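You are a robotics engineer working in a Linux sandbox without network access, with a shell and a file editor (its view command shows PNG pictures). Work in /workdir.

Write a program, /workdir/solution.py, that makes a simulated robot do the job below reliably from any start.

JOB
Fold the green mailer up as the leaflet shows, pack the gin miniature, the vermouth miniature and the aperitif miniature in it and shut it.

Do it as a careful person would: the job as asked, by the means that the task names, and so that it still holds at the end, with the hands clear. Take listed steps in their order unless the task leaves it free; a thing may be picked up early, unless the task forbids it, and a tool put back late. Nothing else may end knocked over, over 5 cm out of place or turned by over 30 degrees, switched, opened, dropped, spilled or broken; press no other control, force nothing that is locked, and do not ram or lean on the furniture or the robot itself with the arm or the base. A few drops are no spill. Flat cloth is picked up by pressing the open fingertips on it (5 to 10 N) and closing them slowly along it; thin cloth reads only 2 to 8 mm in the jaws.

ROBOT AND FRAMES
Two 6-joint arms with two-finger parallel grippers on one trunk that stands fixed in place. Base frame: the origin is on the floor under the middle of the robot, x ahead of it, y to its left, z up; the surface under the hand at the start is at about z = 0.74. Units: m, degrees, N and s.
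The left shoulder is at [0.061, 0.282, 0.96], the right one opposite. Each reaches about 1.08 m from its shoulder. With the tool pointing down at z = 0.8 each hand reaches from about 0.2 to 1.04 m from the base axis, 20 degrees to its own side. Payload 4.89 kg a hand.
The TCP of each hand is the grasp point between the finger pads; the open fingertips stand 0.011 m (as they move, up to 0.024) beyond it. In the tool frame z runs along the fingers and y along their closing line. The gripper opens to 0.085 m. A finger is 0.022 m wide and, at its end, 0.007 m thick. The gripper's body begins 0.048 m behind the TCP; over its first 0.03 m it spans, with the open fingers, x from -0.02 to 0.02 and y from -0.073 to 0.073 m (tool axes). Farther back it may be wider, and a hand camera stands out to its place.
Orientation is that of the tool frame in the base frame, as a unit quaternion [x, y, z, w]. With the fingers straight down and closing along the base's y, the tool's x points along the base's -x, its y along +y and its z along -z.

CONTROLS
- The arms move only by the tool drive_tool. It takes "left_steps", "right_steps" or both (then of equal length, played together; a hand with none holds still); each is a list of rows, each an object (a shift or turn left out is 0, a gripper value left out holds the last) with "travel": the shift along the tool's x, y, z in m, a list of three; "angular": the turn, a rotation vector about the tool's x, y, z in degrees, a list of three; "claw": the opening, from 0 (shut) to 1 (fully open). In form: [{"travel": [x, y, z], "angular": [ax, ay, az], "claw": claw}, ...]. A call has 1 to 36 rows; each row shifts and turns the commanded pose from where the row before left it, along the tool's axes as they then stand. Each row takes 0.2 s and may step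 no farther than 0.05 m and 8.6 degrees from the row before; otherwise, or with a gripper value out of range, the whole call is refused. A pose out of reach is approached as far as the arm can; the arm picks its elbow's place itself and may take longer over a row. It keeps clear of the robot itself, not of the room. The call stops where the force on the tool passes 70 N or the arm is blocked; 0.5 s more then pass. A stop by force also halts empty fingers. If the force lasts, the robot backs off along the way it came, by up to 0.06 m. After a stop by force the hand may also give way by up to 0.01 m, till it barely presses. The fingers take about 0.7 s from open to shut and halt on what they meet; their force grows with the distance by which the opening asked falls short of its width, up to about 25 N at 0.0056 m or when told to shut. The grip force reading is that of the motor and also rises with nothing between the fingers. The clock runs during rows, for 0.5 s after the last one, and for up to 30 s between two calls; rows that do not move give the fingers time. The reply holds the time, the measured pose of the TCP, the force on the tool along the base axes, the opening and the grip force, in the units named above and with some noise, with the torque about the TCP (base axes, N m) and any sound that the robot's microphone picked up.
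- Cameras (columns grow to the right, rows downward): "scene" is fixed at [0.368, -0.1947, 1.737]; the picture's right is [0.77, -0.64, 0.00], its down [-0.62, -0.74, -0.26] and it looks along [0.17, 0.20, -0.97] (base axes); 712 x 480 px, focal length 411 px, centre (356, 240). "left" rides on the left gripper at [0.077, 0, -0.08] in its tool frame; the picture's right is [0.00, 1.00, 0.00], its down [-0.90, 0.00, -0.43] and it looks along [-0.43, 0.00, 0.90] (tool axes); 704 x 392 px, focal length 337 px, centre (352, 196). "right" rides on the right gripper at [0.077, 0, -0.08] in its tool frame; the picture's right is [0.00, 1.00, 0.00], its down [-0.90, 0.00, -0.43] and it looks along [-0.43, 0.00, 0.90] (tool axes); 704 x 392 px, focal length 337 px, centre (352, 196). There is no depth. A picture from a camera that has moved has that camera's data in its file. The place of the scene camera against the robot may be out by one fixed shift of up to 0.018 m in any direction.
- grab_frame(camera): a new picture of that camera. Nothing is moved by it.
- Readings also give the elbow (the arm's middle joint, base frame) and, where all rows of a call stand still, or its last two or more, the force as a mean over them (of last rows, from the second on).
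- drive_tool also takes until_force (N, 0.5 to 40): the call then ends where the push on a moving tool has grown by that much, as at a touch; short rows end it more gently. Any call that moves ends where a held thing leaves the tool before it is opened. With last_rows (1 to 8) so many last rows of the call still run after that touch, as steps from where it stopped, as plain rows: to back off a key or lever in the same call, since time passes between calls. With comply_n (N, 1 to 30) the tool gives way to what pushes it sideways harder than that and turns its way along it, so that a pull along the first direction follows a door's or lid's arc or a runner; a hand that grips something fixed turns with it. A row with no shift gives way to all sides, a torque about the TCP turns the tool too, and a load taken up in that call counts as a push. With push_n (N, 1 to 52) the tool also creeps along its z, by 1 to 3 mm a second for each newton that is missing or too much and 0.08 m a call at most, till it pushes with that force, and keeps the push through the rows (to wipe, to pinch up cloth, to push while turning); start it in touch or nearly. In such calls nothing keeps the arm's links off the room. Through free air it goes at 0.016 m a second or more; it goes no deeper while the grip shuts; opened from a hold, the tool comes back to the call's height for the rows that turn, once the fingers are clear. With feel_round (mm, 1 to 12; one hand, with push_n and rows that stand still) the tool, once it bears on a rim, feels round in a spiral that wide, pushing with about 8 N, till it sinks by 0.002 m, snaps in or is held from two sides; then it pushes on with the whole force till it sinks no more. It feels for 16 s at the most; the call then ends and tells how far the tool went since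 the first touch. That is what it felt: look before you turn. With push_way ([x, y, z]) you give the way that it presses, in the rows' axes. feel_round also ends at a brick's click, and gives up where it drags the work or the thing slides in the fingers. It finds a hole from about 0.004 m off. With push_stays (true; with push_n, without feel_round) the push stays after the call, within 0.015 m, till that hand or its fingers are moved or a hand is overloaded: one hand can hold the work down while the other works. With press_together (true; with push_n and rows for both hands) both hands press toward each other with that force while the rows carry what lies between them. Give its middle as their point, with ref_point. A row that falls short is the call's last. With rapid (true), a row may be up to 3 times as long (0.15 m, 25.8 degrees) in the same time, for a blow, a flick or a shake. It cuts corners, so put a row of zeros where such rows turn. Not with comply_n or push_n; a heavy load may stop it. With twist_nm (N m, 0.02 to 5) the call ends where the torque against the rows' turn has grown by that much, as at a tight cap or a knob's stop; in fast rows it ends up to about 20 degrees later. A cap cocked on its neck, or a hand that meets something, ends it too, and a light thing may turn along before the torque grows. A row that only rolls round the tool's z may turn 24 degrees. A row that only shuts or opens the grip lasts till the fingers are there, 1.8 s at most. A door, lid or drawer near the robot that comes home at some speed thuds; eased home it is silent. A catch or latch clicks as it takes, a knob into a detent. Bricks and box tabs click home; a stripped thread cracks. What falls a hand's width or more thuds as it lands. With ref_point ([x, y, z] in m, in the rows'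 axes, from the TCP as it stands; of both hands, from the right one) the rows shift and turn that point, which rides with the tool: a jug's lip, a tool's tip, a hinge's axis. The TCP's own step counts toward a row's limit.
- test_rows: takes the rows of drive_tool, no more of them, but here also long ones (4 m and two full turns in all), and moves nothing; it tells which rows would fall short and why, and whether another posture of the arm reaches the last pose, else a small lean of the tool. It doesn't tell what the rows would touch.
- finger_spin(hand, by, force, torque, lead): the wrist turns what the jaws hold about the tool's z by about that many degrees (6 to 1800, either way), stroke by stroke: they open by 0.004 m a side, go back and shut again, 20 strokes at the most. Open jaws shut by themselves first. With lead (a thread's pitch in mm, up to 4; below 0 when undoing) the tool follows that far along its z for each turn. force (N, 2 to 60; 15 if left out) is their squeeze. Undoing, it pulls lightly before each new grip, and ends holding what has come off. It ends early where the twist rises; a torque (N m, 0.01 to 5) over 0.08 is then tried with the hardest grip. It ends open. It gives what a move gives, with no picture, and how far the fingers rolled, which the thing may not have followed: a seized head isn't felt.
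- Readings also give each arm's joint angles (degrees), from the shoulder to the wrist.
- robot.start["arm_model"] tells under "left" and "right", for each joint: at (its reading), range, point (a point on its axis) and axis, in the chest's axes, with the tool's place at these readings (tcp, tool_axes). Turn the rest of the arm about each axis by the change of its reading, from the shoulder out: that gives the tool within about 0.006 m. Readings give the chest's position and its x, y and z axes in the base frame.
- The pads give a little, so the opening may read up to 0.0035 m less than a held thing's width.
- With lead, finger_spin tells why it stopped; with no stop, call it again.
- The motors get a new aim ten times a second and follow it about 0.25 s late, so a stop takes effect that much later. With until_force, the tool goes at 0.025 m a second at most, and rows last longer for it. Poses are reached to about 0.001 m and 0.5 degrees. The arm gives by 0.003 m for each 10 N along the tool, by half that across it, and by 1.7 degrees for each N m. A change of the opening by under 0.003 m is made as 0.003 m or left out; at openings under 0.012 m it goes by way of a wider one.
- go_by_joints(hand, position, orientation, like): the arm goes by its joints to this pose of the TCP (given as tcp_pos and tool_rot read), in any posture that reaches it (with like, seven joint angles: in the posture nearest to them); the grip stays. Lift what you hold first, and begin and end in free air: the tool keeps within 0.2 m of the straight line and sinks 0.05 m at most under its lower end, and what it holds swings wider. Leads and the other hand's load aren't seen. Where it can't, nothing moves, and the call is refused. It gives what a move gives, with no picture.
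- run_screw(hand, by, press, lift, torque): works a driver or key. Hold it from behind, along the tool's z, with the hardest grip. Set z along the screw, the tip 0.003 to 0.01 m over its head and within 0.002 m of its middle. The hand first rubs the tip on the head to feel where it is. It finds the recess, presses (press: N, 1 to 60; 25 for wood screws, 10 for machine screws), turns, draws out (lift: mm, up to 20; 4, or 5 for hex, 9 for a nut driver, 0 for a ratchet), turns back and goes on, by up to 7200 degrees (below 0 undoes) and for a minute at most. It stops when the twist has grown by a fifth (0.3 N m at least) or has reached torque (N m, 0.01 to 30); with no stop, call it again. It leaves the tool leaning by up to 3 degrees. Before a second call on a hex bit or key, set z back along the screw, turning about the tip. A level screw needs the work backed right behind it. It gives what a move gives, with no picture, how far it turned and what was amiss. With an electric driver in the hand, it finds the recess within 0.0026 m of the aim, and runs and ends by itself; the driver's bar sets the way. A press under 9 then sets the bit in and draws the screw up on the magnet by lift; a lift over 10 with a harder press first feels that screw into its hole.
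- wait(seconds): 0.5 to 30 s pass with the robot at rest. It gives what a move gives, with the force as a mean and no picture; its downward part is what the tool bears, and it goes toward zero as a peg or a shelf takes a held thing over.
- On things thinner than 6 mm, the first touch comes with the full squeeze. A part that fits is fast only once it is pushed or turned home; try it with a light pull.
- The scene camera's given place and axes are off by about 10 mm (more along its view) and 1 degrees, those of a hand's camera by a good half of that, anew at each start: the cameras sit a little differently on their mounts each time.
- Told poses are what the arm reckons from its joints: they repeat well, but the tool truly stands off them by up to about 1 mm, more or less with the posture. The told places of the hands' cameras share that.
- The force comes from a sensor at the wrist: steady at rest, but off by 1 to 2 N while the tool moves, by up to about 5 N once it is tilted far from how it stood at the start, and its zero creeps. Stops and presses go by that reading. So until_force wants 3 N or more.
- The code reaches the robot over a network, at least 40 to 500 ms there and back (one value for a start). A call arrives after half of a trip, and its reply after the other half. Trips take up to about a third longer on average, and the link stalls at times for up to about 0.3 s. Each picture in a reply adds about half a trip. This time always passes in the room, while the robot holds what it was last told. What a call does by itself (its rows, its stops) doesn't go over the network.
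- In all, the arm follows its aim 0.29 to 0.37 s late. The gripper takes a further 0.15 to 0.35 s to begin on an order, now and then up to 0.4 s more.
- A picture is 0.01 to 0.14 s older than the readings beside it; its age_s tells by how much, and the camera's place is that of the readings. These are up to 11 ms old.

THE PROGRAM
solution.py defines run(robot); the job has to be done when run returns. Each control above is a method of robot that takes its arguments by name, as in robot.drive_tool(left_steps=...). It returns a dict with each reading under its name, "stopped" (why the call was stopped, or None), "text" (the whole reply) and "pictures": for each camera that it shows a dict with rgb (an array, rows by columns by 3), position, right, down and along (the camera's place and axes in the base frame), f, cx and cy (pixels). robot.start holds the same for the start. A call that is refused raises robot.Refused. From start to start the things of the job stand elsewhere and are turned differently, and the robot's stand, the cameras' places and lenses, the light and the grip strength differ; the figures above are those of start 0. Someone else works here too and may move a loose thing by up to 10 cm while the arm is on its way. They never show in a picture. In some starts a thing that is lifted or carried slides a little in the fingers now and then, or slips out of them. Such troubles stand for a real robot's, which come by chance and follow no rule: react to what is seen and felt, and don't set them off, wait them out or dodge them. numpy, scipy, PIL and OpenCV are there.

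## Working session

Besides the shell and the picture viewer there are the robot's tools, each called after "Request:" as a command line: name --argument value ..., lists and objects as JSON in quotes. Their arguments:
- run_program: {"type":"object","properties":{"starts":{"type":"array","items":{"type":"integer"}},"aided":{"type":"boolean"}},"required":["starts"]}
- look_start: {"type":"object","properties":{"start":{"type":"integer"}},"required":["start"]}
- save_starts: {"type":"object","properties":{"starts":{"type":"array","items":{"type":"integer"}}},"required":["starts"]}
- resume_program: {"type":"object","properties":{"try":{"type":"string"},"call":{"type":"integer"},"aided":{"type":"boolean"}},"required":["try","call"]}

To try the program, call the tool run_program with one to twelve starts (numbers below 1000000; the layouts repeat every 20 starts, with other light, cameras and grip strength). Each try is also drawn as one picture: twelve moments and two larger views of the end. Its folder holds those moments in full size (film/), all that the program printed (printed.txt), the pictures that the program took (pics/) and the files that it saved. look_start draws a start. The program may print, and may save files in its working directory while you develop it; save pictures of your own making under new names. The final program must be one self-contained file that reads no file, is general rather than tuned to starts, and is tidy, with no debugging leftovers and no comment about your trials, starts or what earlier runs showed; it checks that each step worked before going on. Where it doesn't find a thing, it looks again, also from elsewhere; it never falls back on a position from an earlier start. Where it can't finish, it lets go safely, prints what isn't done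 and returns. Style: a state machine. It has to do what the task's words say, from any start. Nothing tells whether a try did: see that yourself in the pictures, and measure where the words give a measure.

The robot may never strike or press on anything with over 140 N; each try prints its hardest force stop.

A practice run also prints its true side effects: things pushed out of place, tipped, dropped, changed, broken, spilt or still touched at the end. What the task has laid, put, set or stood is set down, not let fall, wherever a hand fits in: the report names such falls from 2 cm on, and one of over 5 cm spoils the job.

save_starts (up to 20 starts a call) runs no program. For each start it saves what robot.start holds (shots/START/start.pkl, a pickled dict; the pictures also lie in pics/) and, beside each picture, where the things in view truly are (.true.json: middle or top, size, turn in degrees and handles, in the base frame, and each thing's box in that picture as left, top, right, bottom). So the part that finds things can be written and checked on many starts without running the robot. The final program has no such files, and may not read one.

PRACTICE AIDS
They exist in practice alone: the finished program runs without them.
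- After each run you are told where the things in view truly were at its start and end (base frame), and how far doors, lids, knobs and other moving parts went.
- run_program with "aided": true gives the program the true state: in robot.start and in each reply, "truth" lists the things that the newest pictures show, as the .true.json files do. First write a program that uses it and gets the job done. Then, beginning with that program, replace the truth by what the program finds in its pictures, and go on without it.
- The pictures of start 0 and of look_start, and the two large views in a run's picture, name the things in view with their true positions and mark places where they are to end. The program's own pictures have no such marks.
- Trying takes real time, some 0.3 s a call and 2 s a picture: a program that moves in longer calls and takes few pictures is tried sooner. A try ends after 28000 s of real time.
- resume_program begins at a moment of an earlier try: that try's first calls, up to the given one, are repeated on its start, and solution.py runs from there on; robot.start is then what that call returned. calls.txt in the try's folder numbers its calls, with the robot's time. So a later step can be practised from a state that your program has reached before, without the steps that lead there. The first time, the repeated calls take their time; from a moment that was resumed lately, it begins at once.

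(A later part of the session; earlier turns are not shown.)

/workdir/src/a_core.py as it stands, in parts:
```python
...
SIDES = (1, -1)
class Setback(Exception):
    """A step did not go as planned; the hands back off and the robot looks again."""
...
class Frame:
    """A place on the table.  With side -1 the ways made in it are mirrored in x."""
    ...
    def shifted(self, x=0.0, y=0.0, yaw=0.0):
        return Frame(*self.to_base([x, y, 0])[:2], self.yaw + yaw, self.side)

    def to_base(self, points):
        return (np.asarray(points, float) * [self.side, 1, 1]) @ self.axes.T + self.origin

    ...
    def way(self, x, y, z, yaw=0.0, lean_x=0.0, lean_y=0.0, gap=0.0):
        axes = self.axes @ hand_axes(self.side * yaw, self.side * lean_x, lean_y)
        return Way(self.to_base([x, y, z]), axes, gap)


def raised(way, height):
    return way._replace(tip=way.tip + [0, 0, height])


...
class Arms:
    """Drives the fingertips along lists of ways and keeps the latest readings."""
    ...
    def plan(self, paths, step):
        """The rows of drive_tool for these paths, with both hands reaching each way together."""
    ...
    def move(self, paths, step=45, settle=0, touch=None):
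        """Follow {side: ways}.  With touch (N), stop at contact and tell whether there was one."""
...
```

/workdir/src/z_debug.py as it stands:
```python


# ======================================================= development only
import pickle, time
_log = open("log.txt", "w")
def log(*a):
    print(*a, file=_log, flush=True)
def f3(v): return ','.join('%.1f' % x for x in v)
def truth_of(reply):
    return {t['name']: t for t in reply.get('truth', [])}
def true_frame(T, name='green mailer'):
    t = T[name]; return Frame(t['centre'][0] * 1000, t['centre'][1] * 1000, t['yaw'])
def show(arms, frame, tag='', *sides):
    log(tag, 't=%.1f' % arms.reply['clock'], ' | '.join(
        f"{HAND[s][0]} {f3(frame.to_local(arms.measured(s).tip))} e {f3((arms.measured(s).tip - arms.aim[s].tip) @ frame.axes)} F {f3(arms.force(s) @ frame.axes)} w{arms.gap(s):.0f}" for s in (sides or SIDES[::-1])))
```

Request:
run_program --starts '[0,1,5,6,13,14,15,19]' --aided true

```text
start 0: the program ran to its end; ended at 49 s after 39 calls; force stops 0; side effects: none; picture: runs/039_start0/film.png
truly, at the start (base frame, m): green mailer middle [0.614, -0.12, 0.742], turned -14.0 degrees; gin miniature middle [0.52, 0.189, 0.75], turned -7.0 degrees; green mailer inside top [0.615, -0.116, 0.743], turned -14.0 degrees; vermouth miniature middle [0.805, 0.244, 0.75], turned -55.0 degrees; aperitif miniature middle [0.56, -0.345, 0.75], turned 149.0 degrees; green mailer tuck flap middle [0.679, 0.14, 0.742], turned to 0.0 degrees (shut 90.0, open 0.0); green mailer front wall middle [0.592, -0.208, 0.742], turned to -0.0 degrees (shut 90.0, open 0.0); green mailer right front ear middle [0.705, -0.235, 0.742], turned to -0.0 degrees (shut 90.0, open 0.0); copper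 tray middle [0.645, 0.495, 0.751], turned -90.0 degrees; green mailer left front ear middle [0.48, -0.179, 0.742], turned to -0.0 degrees (shut 90.0, open 0.0); green mailer lid middle [0.658, 0.056, 0.742], turned to 0.0 degrees (shut 90.0, open 0.0); green mailer left lid wing middle [0.555, 0.082, 0.742], turned to 0.0 degrees (shut 90.0, open 0.0); green mailer right outer wall middle [0.737, -0.15, 0.742], turned to -0.0 degrees (shut 90.0, open 0.0); green mailer right lid wing middle [0.761, 0.031, 0.742], turned to -0.0 degrees (shut 90.0, open 0.0); green mailer right wall top middle [0.771, -0.159, 0.742], turned to -0.0 degrees (shut 90.0, open 0.0); green mailer left outer wall middle [0.492, -0.089, 0.742], turned to -0.1 degrees (shut 90.0, open 0.0)
truly, at the end (base frame, m): green mailer middle [0.588, -0.103, 0.742], turned -44.0 degrees; gin miniature middle [0.52, 0.189, 0.75], turned -7.0 degrees; green mailer inside top [0.591, -0.101, 0.743], turned -44.0 degrees; vermouth miniature middle [0.805, 0.244, 0.75], turned -55.0 degrees; aperitif miniature middle [0.56, -0.345, 0.75], turned 149.0 degrees; copper tray middle [0.645, 0.495, 0.751], turned -90.0 degrees; green mailer right front ear middle [0.609, -0.249, 0.742], turned to 0.1 degrees (shut 90.0, open 0.0); green mailer left lid wing middle [0.638, 0.101, 0.742], turned to 0.2 degrees (shut 90.0, open 0.0); green mailer right inner wall middle [0.73, -0.24, 0.742], turned to 0.0 degrees (shut 90.0, open 0.0); green mailer right wall top middle [0.704, -0.216, 0.742], turned to 0.0 degrees (shut 90.0, open 0.0); green mailer right outer wall middle [0.679, -0.191, 0.742], turned to 0.0 degrees (shut 90.0, open 0.0); green mailer left back ear middle [0.567, 0.042, 0.742], turned to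 0.2 degrees (shut 90.0, open 0.0)
truly, parts that move: green mailer tuck flap turns from 90 (shut) to 0 (open) degrees: 0 at the start, 0 to 0 on the way, 0 at the end; green mailer front wall turns from 90 (shut) to 0 (open) degrees: -0 at the start, -0 to -0 on the way, 0 at the end; green mailer right front ear turns from 90 (shut) to 0 (open) degrees: -0 at the start, -0 to 0.1 on the way, 0.1 at the end; green mailer left front ear turns from 90 (shut) to 0 (open) degrees: -0 at the start, -0 to 0.2 on the way, 0.2 at the end; green mailer lid turns from 90 (shut) to 0 (open) degrees: 0 at the start, 0 to 0 on the way, -0 at the end; green mailer left lid wing turns from 90 (shut) to 0 (open) degrees: 0 at the start, 0 to 0.2 on the way, 0.2 at the end; green mailer right outer wall turns from 90 (shut) to 0 (open) degrees: -0 at the start, -0 to 0.1 on the way, 0 at the end; green mailer right lid wing turns from 90 (shut) to 0 (open) degrees: -0 at the start, -0 to 0.2 on the way, 0.2 at the end

start 1: the program crashed; ended at 20 s after 16 calls; force stops 0; side effects: none; picture: runs/039_start1/film.png
truly, at the start (base frame, m): green mailer middle [0.494, 0.161, 0.742], turned -133.0 degrees; gin miniature middle [0.379, 0.333, 0.75], turned 76.0 degrees; green mailer inside top [0.497, 0.158, 0.743], turned -133.0 degrees; vermouth miniature middle [0.711, 0.367, 0.75], turned 73.0 degrees; aperitif miniature middle [0.414, -0.3, 0.75], turned 115.0 degrees; green mailer right lid wing middle [0.553, -0.041, 0.742], turned to -0.0 degrees (shut 90.0, open 0.0); green mailer right back ear middle [0.479, 0.015, 0.742], turned to -0.0 degrees (shut 90.0, open 0.0); green mailer lid middle [0.626, 0.036, 0.742], turned to -0.0 degrees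 (shut 90.0, open 0.0); green mailer tuck flap middle [0.688, -0.023, 0.741], turned to 0.0 degrees (shut 90.0, open 0.0); green mailer back wall middle [0.56, 0.098, 0.742], turned to 0.0 degrees (shut 90.0, open 0.0); green mailer right outer wall middle [0.407, 0.07, 0.742], turned to 0.0 degrees (shut 90.0, open 0.0); green mailer right wall top middle [0.383, 0.044, 0.742], turned to -0.0 degrees (shut 90.0, open 0.0); green mailer left inner wall middle [0.629, 0.304, 0.742], turned to -0.0 degrees (shut 90.0, open 0.0); green mailer right inner wall middle [0.358, 0.018, 0.742], turned to -0.0 degrees (shut 90.0, open 0.0); green mailer left lid wing middle [0.699, 0.113, 0.742], turned to -0.0 degrees (shut 90.0, open 0.0); green mailer left wall top middle [0.605, 0.279, 0.742], turned to -0.0 degrees (shut 90.0, open 0.0)
truly, at the end (base frame, m): green mailer middle [0.494, 0.161, 0.742], turned -133.0 degrees; gin miniature middle [0.379, 0.333, 0.75], turned 76.0 degrees; green mailer inside top [0.497, 0.158, 0.743], turned -133.0 degrees; vermouth miniature middle [0.711, 0.367, 0.75], turned 73.0 degrees; aperitif miniature middle [0.414, -0.3, 0.75], turned 115.0 degrees; green mailer front wall middle [0.428, 0.224, 0.742], turned to -0.0 degrees (shut 90.0, open 0.0); green mailer left front ear middle [0.508, 0.308, 0.742], turned to -0.0 degrees (shut 90.0, open 0.0); green mailer right front ear middle [0.348, 0.139, 0.742], turned to -0.0 degrees (shut 90.0, open 0.0); green mailer left outer wall middle [0.58, 0.253, 0.742], turned to 0.0 degrees (shut 90.0, open 0.0); green mailer right lid wing middle [0.553, -0.041, 0.742], turned to -0.0 degrees (shut 90.0, open 0.0); green mailer left wall top middle [0.605, 0.279, 0.742], turned to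 -0.0 degrees (shut 90.0, open 0.0); copper tray middle [0.495, 0.545, 0.751], turned -90.0 degrees; green mailer right back ear middle [0.479, 0.015, 0.742], turned to -0.0 degrees (shut 90.0, open 0.0); green mailer left inner wall middle [0.629, 0.304, 0.742], turned to -0.0 degrees (shut 90.0, open 0.0); green mailer lid middle [0.626, 0.036, 0.742], turned to -0.0 degrees (shut 90.0, open 0.0); green mailer right outer wall middle [0.407, 0.07, 0.742], turned to 0.0 degrees (shut 90.0, open 0.0)
truly, parts that move: green mailer right lid wing turns from 90 (shut) to 0 (open) degrees: -0 at the start, -0 to -0 on the way, -0 at the end; green mailer right back ear turns from 90 (shut) to 0 (open) degrees: -0 at the start, -0 to -0 on the way, -0 at the end; green mailer lid turns from 90 (shut) to 0 (open) degrees: -0 at the start, -0 to -0 on the way, -0 at the end; green mailer tuck flap turns from 90 (shut) to 0 (open) degrees: 0 at the start, 0 to 0 on the way, 0 at the end; green mailer back wall turns from 90 (shut) to 0 (open) degrees: 0 at the start, 0 to 0 on the way, 0 at the end; green mailer right outer wall turns from 90 (shut) to 0 (open) degrees: 0 at the start, 0 to 0 on the way, 0 at the end; green mailer right wall top turns from 90 (shut) to 0 (open) degrees: -0 at the start, -0 to -0 on the way, -0 at the end; green mailer left inner wall turns from 90 (shut) to 0 (open) degrees: -0 at the start, -0 to -0 on the way, -0 at the end
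Traceback (most recent call last):
  File "solution.py", line 218, in run
    A.move({s: [raised(w, -75)]}, settle=1); grab(n + ' low', (HAND[s],))
    ~~~~~~^^^^^^^^^^^^^^^^^^^^^^^^^^^^^^^^^
  File "solution.py", line 178, in move
    raise Setback(stopped or "a pose was out of reach")
<run_path>.Setback: a pose was out of reach

start 5: the program ran to its end; ended at 63 s after 39 calls; force stops 0; side effects: none; picture: runs/039_start5/film.png
truly, at the start (base frame, m): green mailer middle [0.582, 0.004, 0.741], turned -102.0 degrees; gin miniature middle [0.496, 0.274, 0.75], turned -17.0 degrees; green mailer inside top [0.586, 0.003, 0.743], turned -102.0 degrees; vermouth miniature middle [0.692, 0.24, 0.75], turned 105.0 degrees; aperitif miniature middle [0.79, -0.258, 0.75], turned -114.0 degrees; green mailer right inner wall middle [0.541, -0.189, 0.741], turned to 0.0 degrees (shut 90.0, open 0.0); green mailer right wall top middle [0.548, -0.155, 0.741], turned to 0.0 degrees (shut 90.0, open 0.0); green mailer right outer wall middle [0.556, -0.12, 0.741], turned to 0.0 degrees (shut 90.0, open 0.0); green mailer right back ear middle [0.646, -0.129, 0.741], turned to 0.0 degrees (shut 90.0, open 0.0); green mailer right front ear middle [0.47, -0.091, 0.742], turned to -0.0 degrees (shut 90.0, open 0.0); green mailer right lid wing middle [0.738, -0.138, 0.741], turned to 0.0 degrees (shut 90.0, open 0.0); green mailer left inner wall middle [0.623, 0.196, 0.741], turned to -0.0 degrees (shut 90.0, open 0.0); green mailer left wall top middle [0.616, 0.162, 0.742], turned to -0.0 degrees (shut 90.0, open 0.0); green mailer back wall middle [0.672, -0.016, 0.741], turned to 0.0 degrees (shut 90.0, open 0.0); green mailer left outer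 wall middle [0.608, 0.127, 0.742], turned to 0.0 degrees (shut 90.0, open 0.0); green mailer left back ear middle [0.694, 0.099, 0.741], turned to 0.0 degrees (shut 90.0, open 0.0)
truly, at the end (base frame, m): green mailer middle [0.583, -0.003, 0.742], turned -95.0 degrees; gin miniature middle [0.496, 0.274, 0.75], turned -17.0 degrees; green mailer inside top [0.587, -0.004, 0.743], turned -95.0 degrees; vermouth miniature middle [0.692, 0.241, 0.75], turned 104.0 degrees; aperitif miniature middle [0.79, -0.258, 0.75], turned -114.0 degrees; copper tray middle [0.595, 0.495, 0.751], turned -90.0 degrees; green mailer left inner wall middle [0.599, 0.193, 0.742], turned to 0.1 degrees (shut 90.0, open 0.0); green mailer right inner wall middle [0.567, -0.2, 0.742], turned to 0.1 degrees (shut 90.0, open 0.0); green mailer left wall top middle [0.596, 0.158, 0.742], turned to -0.1 degrees (shut 90.0, open 0.0); green mailer right wall top middle [0.57, -0.165, 0.742], turned to -0.1 degrees (shut 90.0, open 0.0); green mailer left outer wall middle [0.593, 0.122, 0.742], turned to 0.0 degrees (shut 90.0, open 0.0); green mailer right outer wall middle [0.573, -0.129, 0.742], turned to 0.0 degrees (shut 90.0, open 0.0); green mailer right back ear middle [0.663, -0.127, 0.742], turned to 0.0 degrees (shut 90.0, open 0.0); green mailer left front ear middle [0.503, 0.12, 0.742], turned to 0.0 degrees (shut 90.0, open 0.0)
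truly, parts that move: green mailer right inner wall turns from 90 (shut) to 0 (open) degrees: 0 at the start, 0 to 0.2 on the way, 0.1 at the end; green mailer right wall top turns from 90 (shut) to 0 (open) degrees: 0 at the start, -0.2 to 0 on the way, -0.1 at the end; green mailer right outer wall turns from 90 (shut) to 0 (open) degrees: 0 at the start, 0 to 0 on the way, 0 at the end; green mailer right back ear turns from 90 (shut) to 0 (open) degrees: 0 at the start, 0 to 0 on the way, 0 at the end; green mailer right front ear turns from 90 (shut) to 0 (open) degrees: -0 at the start, -0 to -0 on the way, 0 at the end; green mailer right lid wing turns from 90 (shut) to 0 (open) degrees: 0 at the start, 0 to 0 on the way, 0 at the end; green mailer left inner wall turns from 90 (shut) to 0 (open) degrees: -0 at the start, -0 to 0.2 on the way, 0.1 at the end; green mailer left wall top turns from 90 (shut) to 0 (open) degrees: -0 at the start, -0.2 to -0 on the way, -0.1 at the end

start 6: the program crashed; ended at 8 s after 6 calls; force stops 0; side effects: none; picture: runs/039_start6/film.png
truly, at the start (base frame, m): green mailer middle [0.376, 0.09, 0.742], turned -92.0 degrees; gin miniature middle [0.466, 0.321, 0.751], turned 108.0 degrees; green mailer inside top [0.38, 0.09, 0.743], turned -92.0 degrees; vermouth miniature middle [0.626, 0.256, 0.75], turned 167.0 degrees; aperitif miniature middle [0.676, -0.292, 0.75], turned 174.0 degrees; green mailer right lid wing middle [0.554, -0.021, 0.741], turned to 0.0 degrees (shut 90.0, open 0.0); green mailer right back ear middle [0.462, -0.028, 0.742], turned to 0.0 degrees (shut 90.0, open 0.0); green mailer right inner wall middle [0.37, -0.107, 0.742], turned to -0.0 degrees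 (shut 90.0, open 0.0); green mailer right wall top middle [0.371, -0.071, 0.742], turned to -0.0 degrees (shut 90.0, open 0.0); green mailer right outer wall middle [0.372, -0.036, 0.742], turned to -0.0 degrees (shut 90.0, open 0.0); green mailer left lid wing middle [0.561, 0.191, 0.741], turned to -0.0 degrees (shut 90.0, open 0.0); green mailer left back ear middle [0.469, 0.204, 0.741], turned to 0.0 degrees (shut 90.0, open 0.0); green mailer lid middle [0.557, 0.085, 0.741], turned to -0.0 degrees (shut 90.0, open 0.0); green mailer left inner wall middle [0.381, 0.287, 0.742], turned to 0.0 degrees (shut 90.0, open 0.0); green mailer back wall middle [0.467, 0.088, 0.741], turned to 0.0 degrees (shut 90.0, open 0.0); green mailer left wall top middle [0.38, 0.252, 0.742], turned to -0.0 degrees (shut 90.0, open 0.0)
truly, at the end (base frame, m): green mailer middle [0.376, 0.09, 0.742], turned -92.0 degrees; gin miniature middle [0.466, 0.321, 0.751], turned 108.0 degrees; green mailer inside top [0.38, 0.09, 0.743], turned -92.0 degrees; vermouth miniature middle [0.626, 0.256, 0.75], turned 167.0 degrees; aperitif miniature middle [0.676, -0.292, 0.75], turned 174.0 degrees; green mailer left front ear middle [0.289, 0.209, 0.742], turned to -0.0 degrees (shut 90.0, open 0.0); green mailer left inner wall middle [0.381, 0.287, 0.742], turned to 0.0 degrees (shut 90.0, open 0.0); green mailer right inner wall middle [0.37, -0.107, 0.742], turned to -0.0 degrees (shut 90.0, open 0.0); green mailer left wall top middle [0.38, 0.252, 0.742], turned to -0.0 degrees (shut 90.0, open 0.0); green mailer right front ear middle [0.282, -0.023, 0.742], turned to -0.0 degrees (shut 90.0, open 0.0); green mailer right wall top middle [0.371, -0.071, 0.742], turned to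 -0.0 degrees (shut 90.0, open 0.0); green mailer left outer wall middle [0.379, 0.216, 0.742], turned to 0.0 degrees (shut 90.0, open 0.0); green mailer right outer wall middle [0.372, -0.036, 0.742], turned to -0.0 degrees (shut 90.0, open 0.0); green mailer front wall middle [0.284, 0.093, 0.742], turned to -0.0 degrees (shut 90.0, open 0.0); green mailer left back ear middle [0.469, 0.204, 0.741], turned to 0.0 degrees (shut 90.0, open 0.0); green mailer right back ear middle [0.462, -0.028, 0.742], turned to 0.0 degrees (shut 90.0, open 0.0)
truly, parts that move: green mailer right lid wing turns from 90 (shut) to 0 (open) degrees: 0 at the start, 0 to 0 on the way, 0 at the end; green mailer right back ear turns from 90 (shut) to 0 (open) degrees: 0 at the start, 0 to 0 on the way, 0 at the end; green mailer right inner wall turns from 90 (shut) to 0 (open) degrees: -0 at the start, -0 to -0 on the way, -0 at the end; green mailer right wall top turns from 90 (shut) to 0 (open) degrees: -0 at the start, -0 to -0 on the way, -0 at the end; green mailer right outer wall turns from 90 (shut) to 0 (open) degrees: -0 at the start, -0 to -0 on the way, -0 at the end; green mailer left lid wing turns from 90 (shut) to 0 (open) degrees: -0 at the start, -0 to -0 on the way, -0 at the end; green mailer left back ear turns from 90 (shut) to 0 (open) degrees: 0 at the start, 0 to 0 on the way, 0 at the end; green mailer lid turns from 90 (shut) to 0 (open) degrees: -0 at the start, -0 to -0 on the way, -0 at the end
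Traceback (most recent call last):
  File "solution.py", line 209, in run
    both(F, 200, -190, 300, 15, 20, -10); grab('front')
    ~~~~^^^^^^^^^^^^^^^^^^^^^^^^^^^^^^^^
  File "solution.py", line 205, in both
    A.move({s: [F.mirror(s).way(*a, **k)] for s in SIDES}, settle=1)
    ~~~~~~^^^^^^^^^^^^^^^^^^^^^^^^^^^^^^^^^^^^^^^^^^^^^^^^^^^^^^^^^^
  File "solution.py", line 178, in move
    raise Setback(stopped or "a pose was out of reach")
<run_path>.Setback: a pose was out of reach

start 13: the program crashed; ended at 52 s after 34 calls; force stops 0; side effects: kit box right inner is still touched; kit box left inner is still touched; picture: runs/039_start13/film.png
truly, at the start (base frame, m): green mailer middle [0.745, -0.091, 0.742], turned 83.0 degrees; gin miniature middle [0.658, 0.134, 0.75], turned -125.0 degrees; green mailer inside top [0.741, -0.091, 0.743], turned 83.0 degrees; vermouth miniature middle [0.874, 0.262, 0.75], turned 71.0 degrees; aperitif miniature middle [0.556, -0.328, 0.75], turned 170.0 degrees; green mailer right inner wall middle [0.769, 0.104, 0.742], turned to -0.0 degrees (shut 90.0, open 0.0); green mailer right back ear middle [0.669, 0.035, 0.742], turned to -0.0 degrees (shut 90.0, open 0.0); green mailer right wall top middle [0.765, 0.069, 0.742], turned to -0.0 degrees (shut 90.0, open 0.0); green mailer right lid wing middle [0.577, 0.036, 0.742], turned to -0.0 degrees (shut 90.0, open 0.0); green mailer right outer wall middle [0.76, 0.034, 0.742], turned to 0.0 degrees (shut 90.0, open 0.0); green mailer left lid wing middle [0.551, -0.174, 0.742], turned to -0.0 degrees (shut 90.0, open 0.0); green mailer left back ear middle [0.641, -0.196, 0.742], turned to -0.0 degrees (shut 90.0, open 0.0); green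 mailer right front ear middle [0.848, 0.013, 0.742], turned to -0.0 degrees (shut 90.0, open 0.0); green mailer back wall middle [0.654, -0.08, 0.742], turned to 0.0 degrees (shut 90.0, open 0.0); green mailer left inner wall middle [0.72, -0.287, 0.742], turned to -0.0 degrees (shut 90.0, open 0.0); copper tray middle [0.645, 0.445, 0.751], turned -90.0 degrees
truly, at the end (base frame, m): green mailer middle [0.738, -0.125, 0.742], turned 52.0 degrees; gin miniature middle [0.66, 0.136, 0.75], turned -122.0 degrees; green mailer inside top [0.735, -0.122, 0.743], turned 52.0 degrees; vermouth miniature middle [0.874, 0.262, 0.75], turned 71.0 degrees; aperitif miniature middle [0.548, -0.328, 0.75], turned -174.0 degrees; green mailer right inner wall middle [0.859, 0.031, 0.741], turned to 0.2 degrees (shut 90.0, open 0.0); green mailer right wall top middle [0.837, 0.003, 0.741], turned to -0.2 degrees (shut 90.0, open 0.0); green mailer left inner wall middle [0.618, -0.281, 0.741], turned to 0.1 degrees (shut 90.0, open 0.0); green mailer right outer wall middle [0.815, -0.025, 0.741], turned to -0.0 degrees (shut 90.0, open 0.0); green mailer left wall top middle [0.64, -0.253, 0.741], turned to -0.1 degrees (shut 90.0, open 0.0); green mailer right front ear middle [0.881, -0.088, 0.742], turned to -0.0 degrees (shut 90.0, open 0.0); green mailer left back ear middle [0.596, -0.162, 0.742], turned to 0.0 degrees (shut 90.0, open 0.0); green mailer left outer wall middle [0.661, -0.225, 0.741], turned to -0.0 degrees (shut 90.0, open 0.0); mailer leaflet middle [1.006, -0.067, 0.873], turned -95.0 degrees; green mailer right back ear middle [0.738, 0.022, 0.742], turned to 0.0 degrees (shut 90.0, open 0.0); green mailer left lid wing middle [0.529, -0.098,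 0.742], turned to 0.1 degrees (shut 90.0, open 0.0)
truly, parts that move: green mailer right inner wall turns from 90 (shut) to 0 (open) degrees: -0 at the start, -0 to 0.2 on the way, 0.2 at the end; green mailer right back ear turns from 90 (shut) to 0 (open) degrees: -0 at the start, -0 to -0 on the way, 0 at the end; green mailer right wall top turns from 90 (shut) to 0 (open) degrees: -0 at the start, -0.2 to -0 on the way, -0.2 at the end; green mailer right lid wing turns from 90 (shut) to 0 (open) degrees: -0 at the start, -0 to -0 on the way, -0 at the end; green mailer right outer wall turns from 90 (shut) to 0 (open) degrees: 0 at the start, 0 to 0 on the way, -0 at the end; green mailer left lid wing turns from 90 (shut) to 0 (open) degrees: -0 at the start, -0 to 0.1 on the way, 0.1 at the end; green mailer left back ear turns from 90 (shut) to 0 (open) degrees: -0 at the start, -0 to -0 on the way, 0 at the end; green mailer right front ear turns from 90 (shut) to 0 (open) degrees: -0 at the start, -0 to -0 on the way, -0 at the end
Traceback (most recent call last):
  File "solution.py", line 231, in run
    A.move({s: [W(k, s, -1.5) for k in np.linspace(.5, 1, 5)] for s in SIDES}, step=15, settle=2); show(A, F, 'end')
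    ~~~~~~^^^^^^^^^^^^^^^^^^^^^^^^^^^^^^^^^^^^^^^^^^^^^^^^^^^^^^^^^^^^^^^^^^^^^^^^^^^^^^^^^^^^^^^
  File "solution.py", line 178, in move
    raise Setback(stopped or "a pose was out of reach")
<run_path>.Setback: a pose was out of reach

start 14: the program ran to its end; ended at 79 s after 39 calls; force stops 0; side effects: none; picture: runs/039_start14/film.png
truly, at the start (base frame, m): green mailer middle [0.608, -0.11, 0.741], turned -99.0 degrees; gin miniature middle [0.562, 0.218, 0.75], turned 164.0 degrees; green mailer inside top [0.612, -0.11, 0.743], turned -99.0 degrees; vermouth miniature middle [0.79, 0.145, 0.75], turned -162.0 degrees; aperitif miniature middle [0.681, -0.36, 0.75], turned -81.0 degrees; green mailer right inner wall middle [0.577, -0.304, 0.741], turned to 0.0 degrees (shut 90.0, open 0.0); copper tray middle [0.645, 0.445, 0.751], turned -90.0 degrees; green mailer right wall top middle [0.583, -0.27, 0.741], turned to 0.0 degrees (shut 90.0, open 0.0); green mailer right back ear middle [0.679, -0.239, 0.741], turned to 0.0 degrees (shut 90.0, open 0.0); green mailer right outer wall middle [0.588, -0.234, 0.741], turned to -0.0 degrees (shut 90.0, open 0.0); green mailer right lid wing middle [0.771, -0.243, 0.741], turned to 0.0 degrees (shut 90.0, open 0.0); green mailer left inner wall middle [0.639, 0.085, 0.741], turned to 0.0 degrees (shut 90.0, open 0.0); green mailer right front ear middle [0.501, -0.21, 0.741], turned to -0.0 degrees (shut 90.0, open 0.0); green mailer left wall top middle [0.634, 0.05, 0.741], turned to 0.0 degrees (shut 90.0, open 0.0); green mailer back wall middle [0.699, -0.124, 0.741], turned to -0.0 degrees (shut 90.0, open 0.0); green mailer left outer wall middle [0.628, 0.015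, 0.741], turned to -0.0 degrees (shut 90.0, open 0.0)
truly, at the end (base frame, m): green mailer middle [0.608, -0.115, 0.742], turned -94.0 degrees; gin miniature middle [0.562, 0.218, 0.75], turned 164.0 degrees; green mailer inside top [0.612, -0.115, 0.743], turned -94.0 degrees; vermouth miniature middle [0.79, 0.145, 0.75], turned -162.0 degrees; aperitif miniature middle [0.682, -0.361, 0.75], turned -78.0 degrees; copper tray middle [0.645, 0.445, 0.751], turned -90.0 degrees; green mailer left inner wall middle [0.622, 0.081, 0.741], turned to 0.1 degrees (shut 90.0, open 0.0); green mailer right inner wall middle [0.595, -0.312, 0.742], turned to 0.1 degrees (shut 90.0, open 0.0); green mailer left wall top middle [0.62, 0.046, 0.742], turned to -0.1 degrees (shut 90.0, open 0.0); green mailer right wall top middle [0.597, -0.277, 0.742], turned to -0.1 degrees (shut 90.0, open 0.0); green mailer left outer wall middle [0.617, 0.011, 0.742], turned to 0.0 degrees (shut 90.0, open 0.0); green mailer right outer wall middle [0.6, -0.241, 0.742], turned to 0.0 degrees (shut 90.0, open 0.0); green mailer right back ear middle [0.691, -0.237, 0.742], turned to 0.0 degrees (shut 90.0, open 0.0); green mailer left front ear middle [0.526, 0.007, 0.742], turned to 0.0 degrees (shut 90.0, open 0.0)
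truly, parts that move: green mailer right inner wall turns from 90 (shut) to 0 (open) degrees: 0 at the start, 0 to 0.2 on the way, 0.1 at the end; green mailer right wall top turns from 90 (shut) to 0 (open) degrees: 0 at the start, -0.2 to 0 on the way, -0.1 at the end; green mailer right back ear turns from 90 (shut) to 0 (open) degrees: 0 at the start, 0 to 0 on the way, 0 at the end; green mailer right outer wall turns from 90 (shut) to 0 (open) degrees: -0 at the start, -0 to -0 on the way, 0 at the end; green mailer right lid wing turns from 90 (shut) to 0 (open) degrees: 0 at the start, 0 to 0 on the way, 0 at the end; green mailer left inner wall turns from 90 (shut) to 0 (open) degrees: 0 at the start, 0 to 0.2 on the way, 0.1 at the end; green mailer right front ear turns from 90 (shut) to 0 (open) degrees: -0 at the start, -0 to -0 on the way, 0 at the end; green mailer left wall top turns from 90 (shut) to 0 (open) degrees: 0 at the start, -0.2 to 0 on the way, -0.1 at the end

start 15: the program crashed; ended at 56 s after 31 calls; force stops 0; side effects: none; picture: runs/039_start15/film.png
truly, at the start (base frame, m): green mailer middle [0.725, -0.017, 0.742], turned -156.0 degrees; gin miniature middle [0.521, 0.192, 0.75], turned 178.0 degrees; green mailer inside top [0.726, -0.02, 0.743], turned -156.0 degrees; vermouth miniature middle [0.711, 0.308, 0.75], turned 38.0 degrees; aperitif miniature middle [0.585, -0.199, 0.75], turned 53.0 degrees; green mailer right inner wall middle [0.544, -0.096, 0.742], turned to 0.1 degrees (shut 90.0, open 0.0); green mailer right wall top middle [0.576, -0.082, 0.742], turned to 0.1 degrees (shut 90.0, open 0.0); green mailer right outer wall middle [0.609, -0.067, 0.742], turned to 0.2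 degrees (shut 90.0, open 0.0); green mailer right back ear middle [0.654, -0.146, 0.742], turned to -0.0 degrees (shut 90.0, open 0.0); green mailer right front ear middle [0.582, 0.019, 0.742], turned to -0.0 degrees (shut 90.0, open 0.0); green mailer right lid wing middle [0.7, -0.226, 0.742], turned to 0.0 degrees (shut 90.0, open 0.0); green mailer back wall middle [0.761, -0.101, 0.742], turned to -0.0 degrees (shut 90.0, open 0.0); green mailer front wall middle [0.688, 0.067, 0.742], turned to 0.0 degrees (shut 90.0, open 0.0); green mailer lid middle [0.797, -0.183, 0.742], turned to 0.0 degrees (shut 90.0, open 0.0); copper tray middle [0.695, 0.545, 0.751], turned -90.0 degrees; green mailer tuck flap middle [0.832, -0.262, 0.742], turned to 0.0 degrees (shut 90.0, open 0.0)
truly, at the end (base frame, m): green mailer middle [0.725, -0.017, 0.742], turned -156.0 degrees; gin miniature middle [0.521, 0.192, 0.75], turned 178.0 degrees; green mailer inside top [0.726, -0.02, 0.743], turned -156.0 degrees; vermouth miniature middle [0.711, 0.308, 0.75], turned 38.0 degrees; aperitif miniature middle [0.585, -0.199, 0.75], turned 53.0 degrees; green mailer right inner wall middle [0.544, -0.096, 0.742], turned to 0.1 degrees (shut 90.0, open 0.0); green mailer left inner wall middle [0.905, 0.062, 0.742], turned to -0.1 degrees (shut 90.0, open 0.0); green mailer right wall top middle [0.576, -0.082, 0.742], turned to 0.1 degrees (shut 90.0, open 0.0); green mailer left wall top middle [0.873, 0.048, 0.742], turned to -0.1 degrees (shut 90.0, open 0.0); green mailer right outer wall middle [0.609, -0.067, 0.742], turned to 0.2 degrees (shut 90.0, open 0.0); green mailer left outer wall middle [0.84, 0.034, 0.742], turned to 0.1 degrees (shut 90.0, open 0.0);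 green mailer left front ear middle [0.795, 0.112, 0.742], turned to 0.0 degrees (shut 90.0, open 0.0); green mailer right back ear middle [0.654, -0.146, 0.742], turned to -0.0 degrees (shut 90.0, open 0.0); green mailer right front ear middle [0.582, 0.019, 0.742], turned to -0.0 degrees (shut 90.0, open 0.0); green mailer left back ear middle [0.867, -0.053, 0.742], turned to -0.0 degrees (shut 90.0, open 0.0); mailer leaflet middle [1.06, -0.109, 0.873], turned -87.0 degrees
truly, parts that move: green mailer right inner wall turns from 90 (shut) to 0 (open) degrees: 0.1 at the start, 0.1 to 0.1 on the way, 0.1 at the end; green mailer right wall top turns from 90 (shut) to 0 (open) degrees: 0.1 at the start, 0.1 to 0.1 on the way, 0.1 at the end; green mailer right outer wall turns from 90 (shut) to 0 (open) degrees: 0.2 at the start, 0.2 to 0.2 on the way, 0.2 at the end; green mailer right back ear turns from 90 (shut) to 0 (open) degrees: -0 at the start, -0 to -0 on the way, -0 at the end; green mailer right front ear turns from 90 (shut) to 0 (open) degrees: -0 at the start, -0 to -0 on the way, -0 at the end; green mailer right lid wing turns from 90 (shut) to 0 (open) degrees: 0 at the start, 0 to 0 on the way, 0 at the end; green mailer back wall turns from 90 (shut) to 0 (open) degrees: -0 at the start, -0 to -0 on the way, -0 at the end; green mailer front wall turns from 90 (shut) to 0 (open) degrees: 0 at the start, 0 to 0 on the way, 0 at the end
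Traceback (most recent call last):
  File "solution.py", line 228, in run
    A.move({s: [W(0, s, 100), W(0, s, 15)] for s in SIDES}); A.sync(*SIDES)
    ~~~~~~^^^^^^^^^^^^^^^^^^^^^^^^^^^^^^^^^^^^^^^^^^^^^^^^^
  File "solution.py", line 178, in move
    raise Setback(stopped or "a pose was out of reach")
<run_path>.Setback: a pose was out of reach

start 19: the program crashed; ended at 46 s after 33 calls; force stops 1, the hardest at 70 N; side effects: kit box right inner is still touched; kit box left inner is still touched; picture: runs/039_start19/film.png
truly, at the start (base frame, m): green mailer middle [0.513, 0.14, 0.742], turned -64.0 degrees; gin miniature middle [0.525, 0.401, 0.75], turned -73.0 degrees; green mailer inside top [0.516, 0.142, 0.743], turned -64.0 degrees; vermouth miniature middle [0.66, 0.349, 0.753], turned 33.0 degrees; aperitif miniature middle [0.433, -0.21, 0.75], turned -48.0 degrees; green mailer right inner wall middle [0.598, -0.038, 0.742], turned to -0.0 degrees (shut 90.0, open 0.0); green mailer right wall top middle [0.583, -0.006, 0.742], turned to -0.0 degrees (shut 90.0, open 0.0); green mailer left back ear middle [0.544, 0.284, 0.742], turned to 0.0 degrees (shut 90.0, open 0.0); green mailer right outer wall middle [0.567, 0.026, 0.742], turned to -0.0 degrees (shut 90.0, open 0.0); green mailer left inner wall middle [0.428, 0.318, 0.742], turned to -0.0 degrees (shut 90.0, open 0.0); green mailer left wall top middle [0.443, 0.286, 0.742], turned to -0.0 degrees (shut 90.0, open 0.0); green mailer left outer wall middle [0.458, 0.254, 0.742], turned to 0.0 degrees (shut 90.0, open 0.0); green mailer right back ear middle [0.644, 0.074, 0.742], turned to -0.0 degrees (shut 90.0, open 0.0); green mailer left lid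 wing middle [0.631, 0.314, 0.741], turned to -0.0 degrees (shut 90.0, open 0.0); green mailer right front ear middle [0.481, -0.004, 0.742], turned to -0.0 degrees (shut 90.0, open 0.0); green mailer right lid wing middle [0.723, 0.123, 0.741], turned to 0.0 degrees (shut 90.0, open 0.0)
truly, at the end (base frame, m): green mailer middle [0.509, 0.141, 0.742], turned -66.0 degrees; gin miniature middle [0.525, 0.401, 0.75], turned -73.0 degrees; green mailer inside top [0.513, 0.143, 0.743], turned -66.0 degrees; vermouth miniature middle [0.662, 0.347, 0.753], turned 32.0 degrees; aperitif miniature middle [0.433, -0.21, 0.75], turned -48.0 degrees; green mailer right inner wall middle [0.589, -0.039, 0.742], turned to 0.1 degrees (shut 90.0, open 0.0); green mailer left inner wall middle [0.428, 0.321, 0.741], turned to 0.5 degrees (shut 90.0, open 0.0); green mailer right wall top middle [0.575, -0.007, 0.742], turned to -0.1 degrees (shut 90.0, open 0.0); green mailer left wall top middle [0.443, 0.289, 0.742], turned to -0.6 degrees (shut 90.0, open 0.0); green mailer left outer wall middle [0.457, 0.256, 0.742], turned to 0.0 degrees (shut 90.0, open 0.0); green mailer right outer wall middle [0.56, 0.026, 0.742], turned to 0.0 degrees (shut 90.0, open 0.0); green mailer left back ear middle [0.544, 0.284, 0.742], turned to 0.0 degrees (shut 90.0, open 0.0); green mailer right back ear middle [0.639, 0.072, 0.742], turned to 0.0 degrees (shut 90.0, open 0.0); green mailer right front ear middle [0.474, -0.002, 0.742], turned to 0.0 degrees (shut 90.0, open 0.0); green mailer left front ear middle [0.379, 0.21, 0.742], turned to 0.0 degrees (shut 90.0, open 0.0); green mailer left lid wing middle [0.632, 0.312, 0.741], turned to -0.0 degrees (shut 90.0, open 0.0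)
truly, parts that move: green mailer right inner wall turns from 90 (shut) to 0 (open) degrees: -0 at the start, -0 to 0.1 on the way, 0.1 at the end; green mailer right wall top turns from 90 (shut) to 0 (open) degrees: -0 at the start, -0.1 to -0 on the way, -0.1 at the end; green mailer left back ear turns from 90 (shut) to 0 (open) degrees: 0 at the start, 0 to 0 on the way, 0 at the end; green mailer right outer wall turns from 90 (shut) to 0 (open) degrees: -0 at the start, -0 to -0 on the way, 0 at the end; green mailer left inner wall turns from 90 (shut) to 0 (open) degrees: -0 at the start, -0 to 0.5 on the way, 0.5 at the end; green mailer left wall top turns from 90 (shut) to 0 (open) degrees: -0 at the start, -0.6 to -0 on the way, -0.6 at the end; green mailer left outer wall turns from 90 (shut) to 0 (open) degrees: 0 at the start, 0 to 0 on the way, 0 at the end; green mailer right back ear turns from 90 (shut) to 0 (open) degrees: -0 at the start, -0 to -0 on the way, 0 at the end
Traceback (most recent call last):
  File "solution.py", line 230, in run
    A.move({s: [W(k, s, -1.5) for k in np.linspace(0, .5, 5)] for s in SIDES}, step=15); show(A, F, 'half')
    ~~~~~~^^^^^^^^^^^^^^^^^^^^^^^^^^^^^^^^^^^^^^^^^^^^^^^^^^^^^^^^^^^^^^^^^^^^^^^^^^^^^
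  File "solution.py", line 178, in move
    raise Setback(stopped or "a pose was out of reach")
<run_path>.Setback: stopped in row 4 (left hand): the force on the tool passed its limit at 70 N (the readings are from after the stop); the commanded pose is now the measured one
```

```bash
cd /workdir; for s in 0 1 5 6 13 14 15 19; do echo "== $s"; cat runs/039_start$s/log.txt; done; tail -5 runs/039_start19/calls.txt; cat runs/039_start19/printed.txt | head -5; grep -n -i "reach" -r runs/0[0-3]*/log.txt | head -5 | cut -c1-400
```

```text
== 0
press t=38.8 l -201.4,50.4,2.5 e 0.4,0.1,4.0 F -0.6,-2.4,8.6 w0 | r 151.8,-7.0,2.6 e -0.0,-0.1,4.1 F 1.4,-2.6,9.7 w0
half t=41.4 l -161.3,131.0,2.6 e 0.4,0.1,4.1 F -3.8,-4.8,9.5 w0 | r 134.9,-68.4,2.3 e 0.2,2.1,3.8 F 1.4,2.3,10.4 w0
end t=44.3 l -91.0,186.7,2.8 e 0.2,-0.3,4.3 F -4.4,-2.5,7.6 w0 | r 93.4,-118.4,2.5 e 1.1,2.3,4.0 F 4.8,0.4,11.5 w0
turn asked -50.0 got -30.0 centre moved [-0.19402093  2.69551222] [(30, -92), (0, 265)]
== 1
== 5
press t=52.9 l -208.3,-14.1,2.5 e -0.8,0.1,4.0 F 0.6,-2.2,9.7 w0 | r 184.1,-96.9,2.5 e 0.3,0.4,4.0 F 2.4,-0.7,10.6 w0
half t=54.8 l -205.9,-33.8,2.4 e -1.0,2.0,3.9 F -0.6,3.3,8.4 w0 | r 192.1,-78.5,2.5 e -0.9,-0.9,4.0 F -1.6,-4.9,11.7 w0
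end t=57.1 l -201.2,-55.1,2.4 e -1.2,1.9,3.9 F 0.0,3.5,8.0 w0 | r 199.7,-57.2,2.5 e -0.3,-0.2,4.0 F -1.7,-4.9,13.1 w0
turn asked 12.0 got 7.0 centre moved [ 2.02868455 -0.11691096] [(200, 0), (-200, 0)]
== 6
== 13
press t=46.7 l -191.8,81.1,2.2 e -0.2,0.1,3.7 F -1.9,-2.5,10.5 w0 | r 206.4,32.4,2.5 e 0.9,0.2,4.0 F 0.8,-2.4,8.8 w0
half t=49.4 l -140.1,153.4,2.1 e -0.7,-0.9,3.6 F -4.3,-3.2,9.9 w0 | r 201.5,-55.4,2.6 e 1.7,2.2,4.1 F -0.4,3.7,6.6 w0
== 14
press t=68.8 l -206.8,-25.0,3.0 e -0.3,0.1,4.5 F -0.7,-2.5,8.8 w0 | r 188.5,-86.8,1.9 e -0.2,0.8,3.4 F 0.4,-2.3,9.6 w0
half t=70.8 l -204.8,-38.3,2.8 e -0.9,2.8,4.3 F -0.9,4.1,9.5 w0 | r 194.7,-73.5,2.1 e -0.2,-1.0,3.6 F -2.4,-5.0,12.8 w0
end t=73.2 l -200.9,-54.2,2.8 e -0.9,2.8,4.3 F -0.5,4.7,9.8 w0 | r 200.0,-57.9,2.0 e 0.0,-0.9,3.5 F -2.5,-5.3,11.9 w0
turn asked 9.0 got 5.0 centre moved [ 0.56291545 -0.0593545 ] [(200, 0), (-200, 0)]
== 15
== 19
press t=45.1 l -155.6,-139.0,2.1 e -0.8,-0.1,3.6 F -3.3,-2.3,14.1 w0 | r 204.5,36.1,2.1 e -0.2,-0.3,3.6 F 1.5,-2.1,8.9 w0
29 40.0 s drive_tool
30 40.2 s grab_frame
31 43.1 s drive_tool
32 45.1 s drive_tool
33 46.4 s drive_tool
Traceback (most recent call last):
runs/015_start9/log.txt:9:   > right hand out of reach, approached as far as the arm can: row 12 (row 12: joint 3 at its end (1 is at the shoulder); short by 0.019 m and 4.0 degrees)
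runs/015_start9/log.txt:59:   > left hand out of reach, approached as far as the arm can: row 10 (row 10: the arm would meet the other arm; short by 0.017 m and 0.0 degrees)
```

View /workdir/runs/039_start19/film.png

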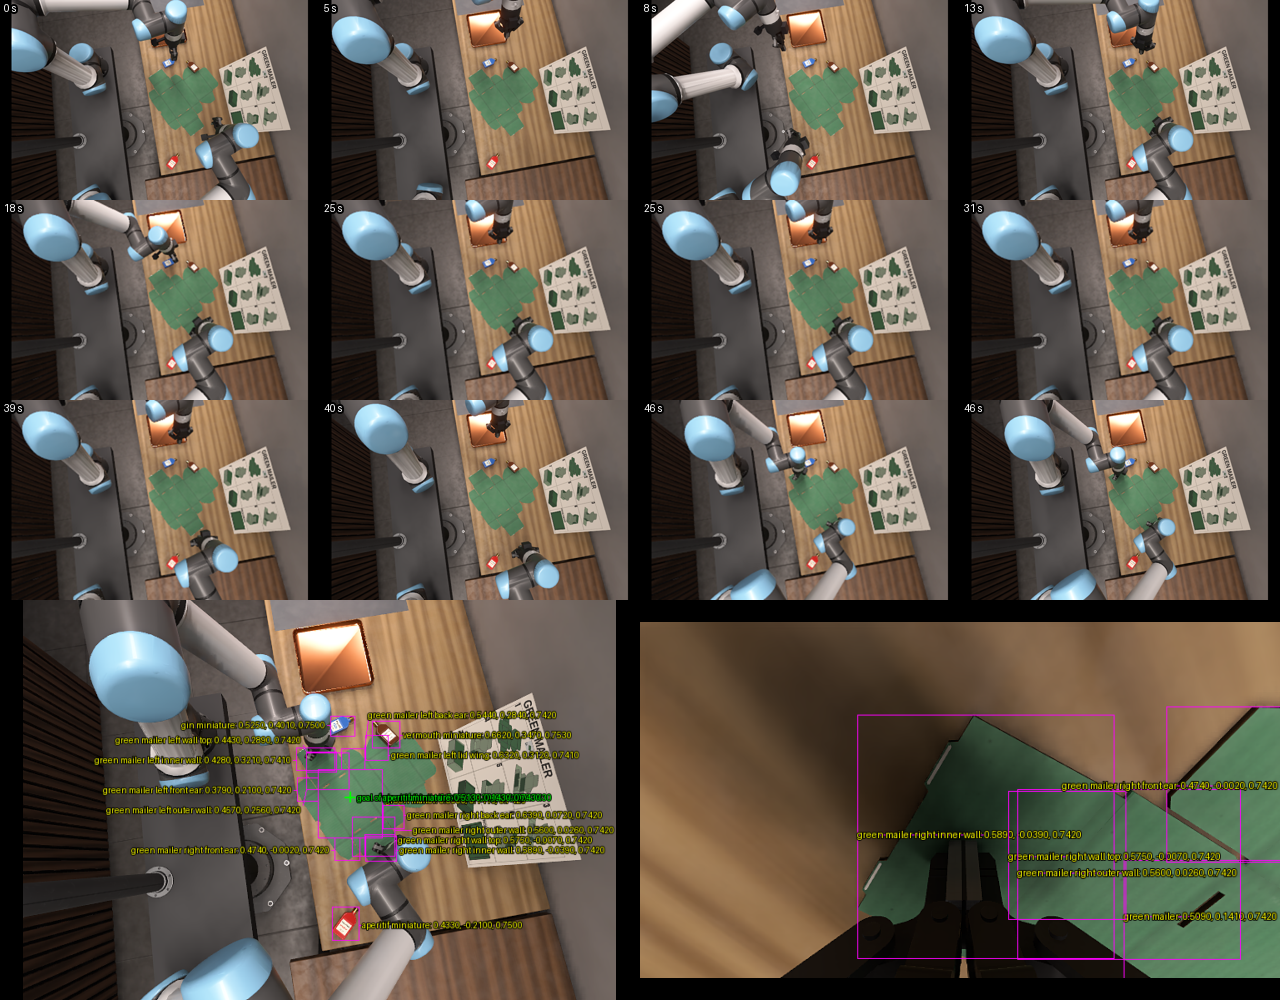

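```bash
cd /workdir; python3 - <<'E'
s=open('src/a_core.py').read()
s=s.replace('''raise Setback(stopped or "a pose was out of reach")''','''raise Setback(stopped or next(line for line in self.reply["text"].splitlines() if "out of reach" in line))''')
open('src/a_core.py','w').write(s)
E
cat > src/x_t.py <<'E'

def run(robot):
    A = Arms(robot); B = Frame(513,140,-64); d=-26; best=[(200,0),(-200,0)]; F=Frame(600,0,-90)
    log(A.reply['left_joint angles'],A.reply['right_joint angles'])
    def W(k, s, z):
        Bk = B.shifted(0, 57, d * k).shifted(0, -57); p = Bk.to_base([*best[0 if s == 1 else 1], 0])
        return Frame(p[0], p[1], -90 + d * (k - .5), s).way(0, 0, z, 45, 0, 0)
    A.move({s: [W(0, s, -1.5)] for s in SIDES}, step=5, settle=2); show(A, F, 'press')
    try:
        for k in np.linspace(0.125,1,8):
            A.move({s: [W(k, s, -1.5)] for s in SIDES}, step=15); show(A, F, 'k%.2f'%k); log('   ',A.reply['left_joint angles'])
    except Setback as e: log(e); show(A,F)
    A.move({s: [raised(A.aim[s],100)] for s in SIDES})
    for x,y,z,lx,ly in [(380,333,45,0,-20),(380,333,10,0,0),(330,333,10,0,0),(300,300,10,0,0),(300,200,10,0,0),(300,100,10,0,-35),(300,0,10,0,-35),(250,0,10,0,-40),(200,0,10,0,-40),(243,290,300,20,-10),(300,290,300,20,-10),(880,0,0,0,0),(840,0,0,0,0),(900,200,0,0,0),(950,300,0,0,0)]:
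        w=Frame(x,y,-90,-1).way(0,0,z,0,lx,ly); old=dict(A.aim); rows=A.plan({-1:[w]},45)[-1]; A.aim=old
        r=robot.test_rows(left_steps=rows); log((x,y,z,lx,ly),r['text'][:330].replace('\n',' // '))
    log(r.keys())
E
cat src/a_core.py src/z_debug.py src/x_t.py > solution.py
```

```text
(no output)
```

Request:
resume_program --try "039_start19" --call 31 --aided true

```text
start 19: the program ran to its end; ended at 51 s after 19 calls; force stops 1, the hardest at 70 N; side effects: none; picture: runs/040_start19/film.png
truly, at the start (base frame, m): green mailer middle [0.513, 0.14, 0.742], turned -64.0 degrees; gin miniature middle [0.525, 0.401, 0.75], turned -73.0 degrees; green mailer inside top [0.516, 0.142, 0.743], turned -64.0 degrees; vermouth miniature middle [0.66, 0.349, 0.753], turned 33.0 degrees; aperitif miniature middle [0.433, -0.21, 0.75], turned -48.0 degrees; green mailer right inner wall middle [0.598, -0.038, 0.742], turned to -0.0 degrees (shut 90.0, open 0.0); green mailer right wall top middle [0.583, -0.006, 0.742], turned to -0.0 degrees (shut 90.0, open 0.0); green mailer left back ear middle [0.544, 0.284, 0.742], turned to 0.0 degrees (shut 90.0, open 0.0); green mailer right outer wall middle [0.567, 0.026, 0.742], turned to -0.0 degrees (shut 90.0, open 0.0); green mailer left inner wall middle [0.428, 0.318, 0.742], turned to -0.0 degrees (shut 90.0, open 0.0); green mailer left wall top middle [0.443, 0.286, 0.742], turned to -0.0 degrees (shut 90.0, open 0.0); green mailer left outer wall middle [0.458, 0.254, 0.742], turned to 0.0 degrees (shut 90.0, open 0.0); green mailer right back ear middle [0.644, 0.074, 0.742], turned to -0.0 degrees (shut 90.0, open 0.0); green mailer left lid wing middle [0.631, 0.314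, 0.741], turned to -0.0 degrees (shut 90.0, open 0.0); green mailer right front ear middle [0.481, -0.004, 0.742], turned to -0.0 degrees (shut 90.0, open 0.0); green mailer right lid wing middle [0.723, 0.123, 0.741], turned to 0.0 degrees (shut 90.0, open 0.0)
truly, at the end (base frame, m): green mailer middle [0.511, 0.141, 0.742], turned -65.0 degrees; gin miniature middle [0.525, 0.401, 0.75], turned -73.0 degrees; green mailer inside top [0.514, 0.143, 0.743], turned -65.0 degrees; vermouth miniature middle [0.661, 0.349, 0.753], turned 32.0 degrees; aperitif miniature middle [0.433, -0.21, 0.75], turned -48.0 degrees; green mailer left inner wall middle [0.428, 0.32, 0.742], turned to 0.5 degrees (shut 90.0, open 0.0); green mailer right inner wall middle [0.594, -0.038, 0.741], turned to 0.1 degrees (shut 90.0, open 0.0); green mailer left wall top middle [0.443, 0.288, 0.742], turned to -0.6 degrees (shut 90.0, open 0.0); green mailer right wall top middle [0.579, -0.006, 0.742], turned to -0.1 degrees (shut 90.0, open 0.0); green mailer right outer wall middle [0.564, 0.026, 0.742], turned to 0.0 degrees (shut 90.0, open 0.0); green mailer left outer wall middle [0.458, 0.255, 0.742], turned to 0.1 degrees (shut 90.0, open 0.0); green mailer left back ear middle [0.544, 0.284, 0.742], turned to 0.0 degrees (shut 90.0, open 0.0); green mailer right front ear middle [0.478, -0.003, 0.742], turned to 0.0 degrees (shut 90.0, open 0.0); green mailer right back ear middle [0.641, 0.073, 0.742], turned to 0.0 degrees (shut 90.0, open 0.0); green mailer left front ear middle [0.38, 0.208, 0.742], turned to 0.0 degrees (shut 90.0, open 0.0); green mailer left lid wing middle [0.631, 0.314, 0.741], turned to -0.0 degrees (shut 90.0, open 0.0)
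truly, parts that move: green mailer right inner wall turns from 90 (shut) to 0 (open) degrees: -0 at the start, -0 to 0.1 on the way, 0.1 at the end; green mailer right wall top turns from 90 (shut) to 0 (open) degrees: -0 at the start, -0.1 to -0 on the way, -0.1 at the end; green mailer left back ear turns from 90 (shut) to 0 (open) degrees: 0 at the start, 0 to 0 on the way, 0 at the end; green mailer right outer wall turns from 90 (shut) to 0 (open) degrees: -0 at the start, -0 to -0 on the way, 0 at the end; green mailer left inner wall turns from 90 (shut) to 0 (open) degrees: -0 at the start, -0 to 0.5 on the way, 0.5 at the end; green mailer left wall top turns from 90 (shut) to 0 (open) degrees: -0 at the start, -0.6 to -0 on the way, -0.6 at the end; green mailer left outer wall turns from 90 (shut) to 0 (open) degrees: 0 at the start, 0 to 0.1 on the way, 0.1 at the end; green mailer right back ear turns from 90 (shut) to 0 (open) degrees: -0 at the start, -0 to -0 on the way, 0 at the end
```

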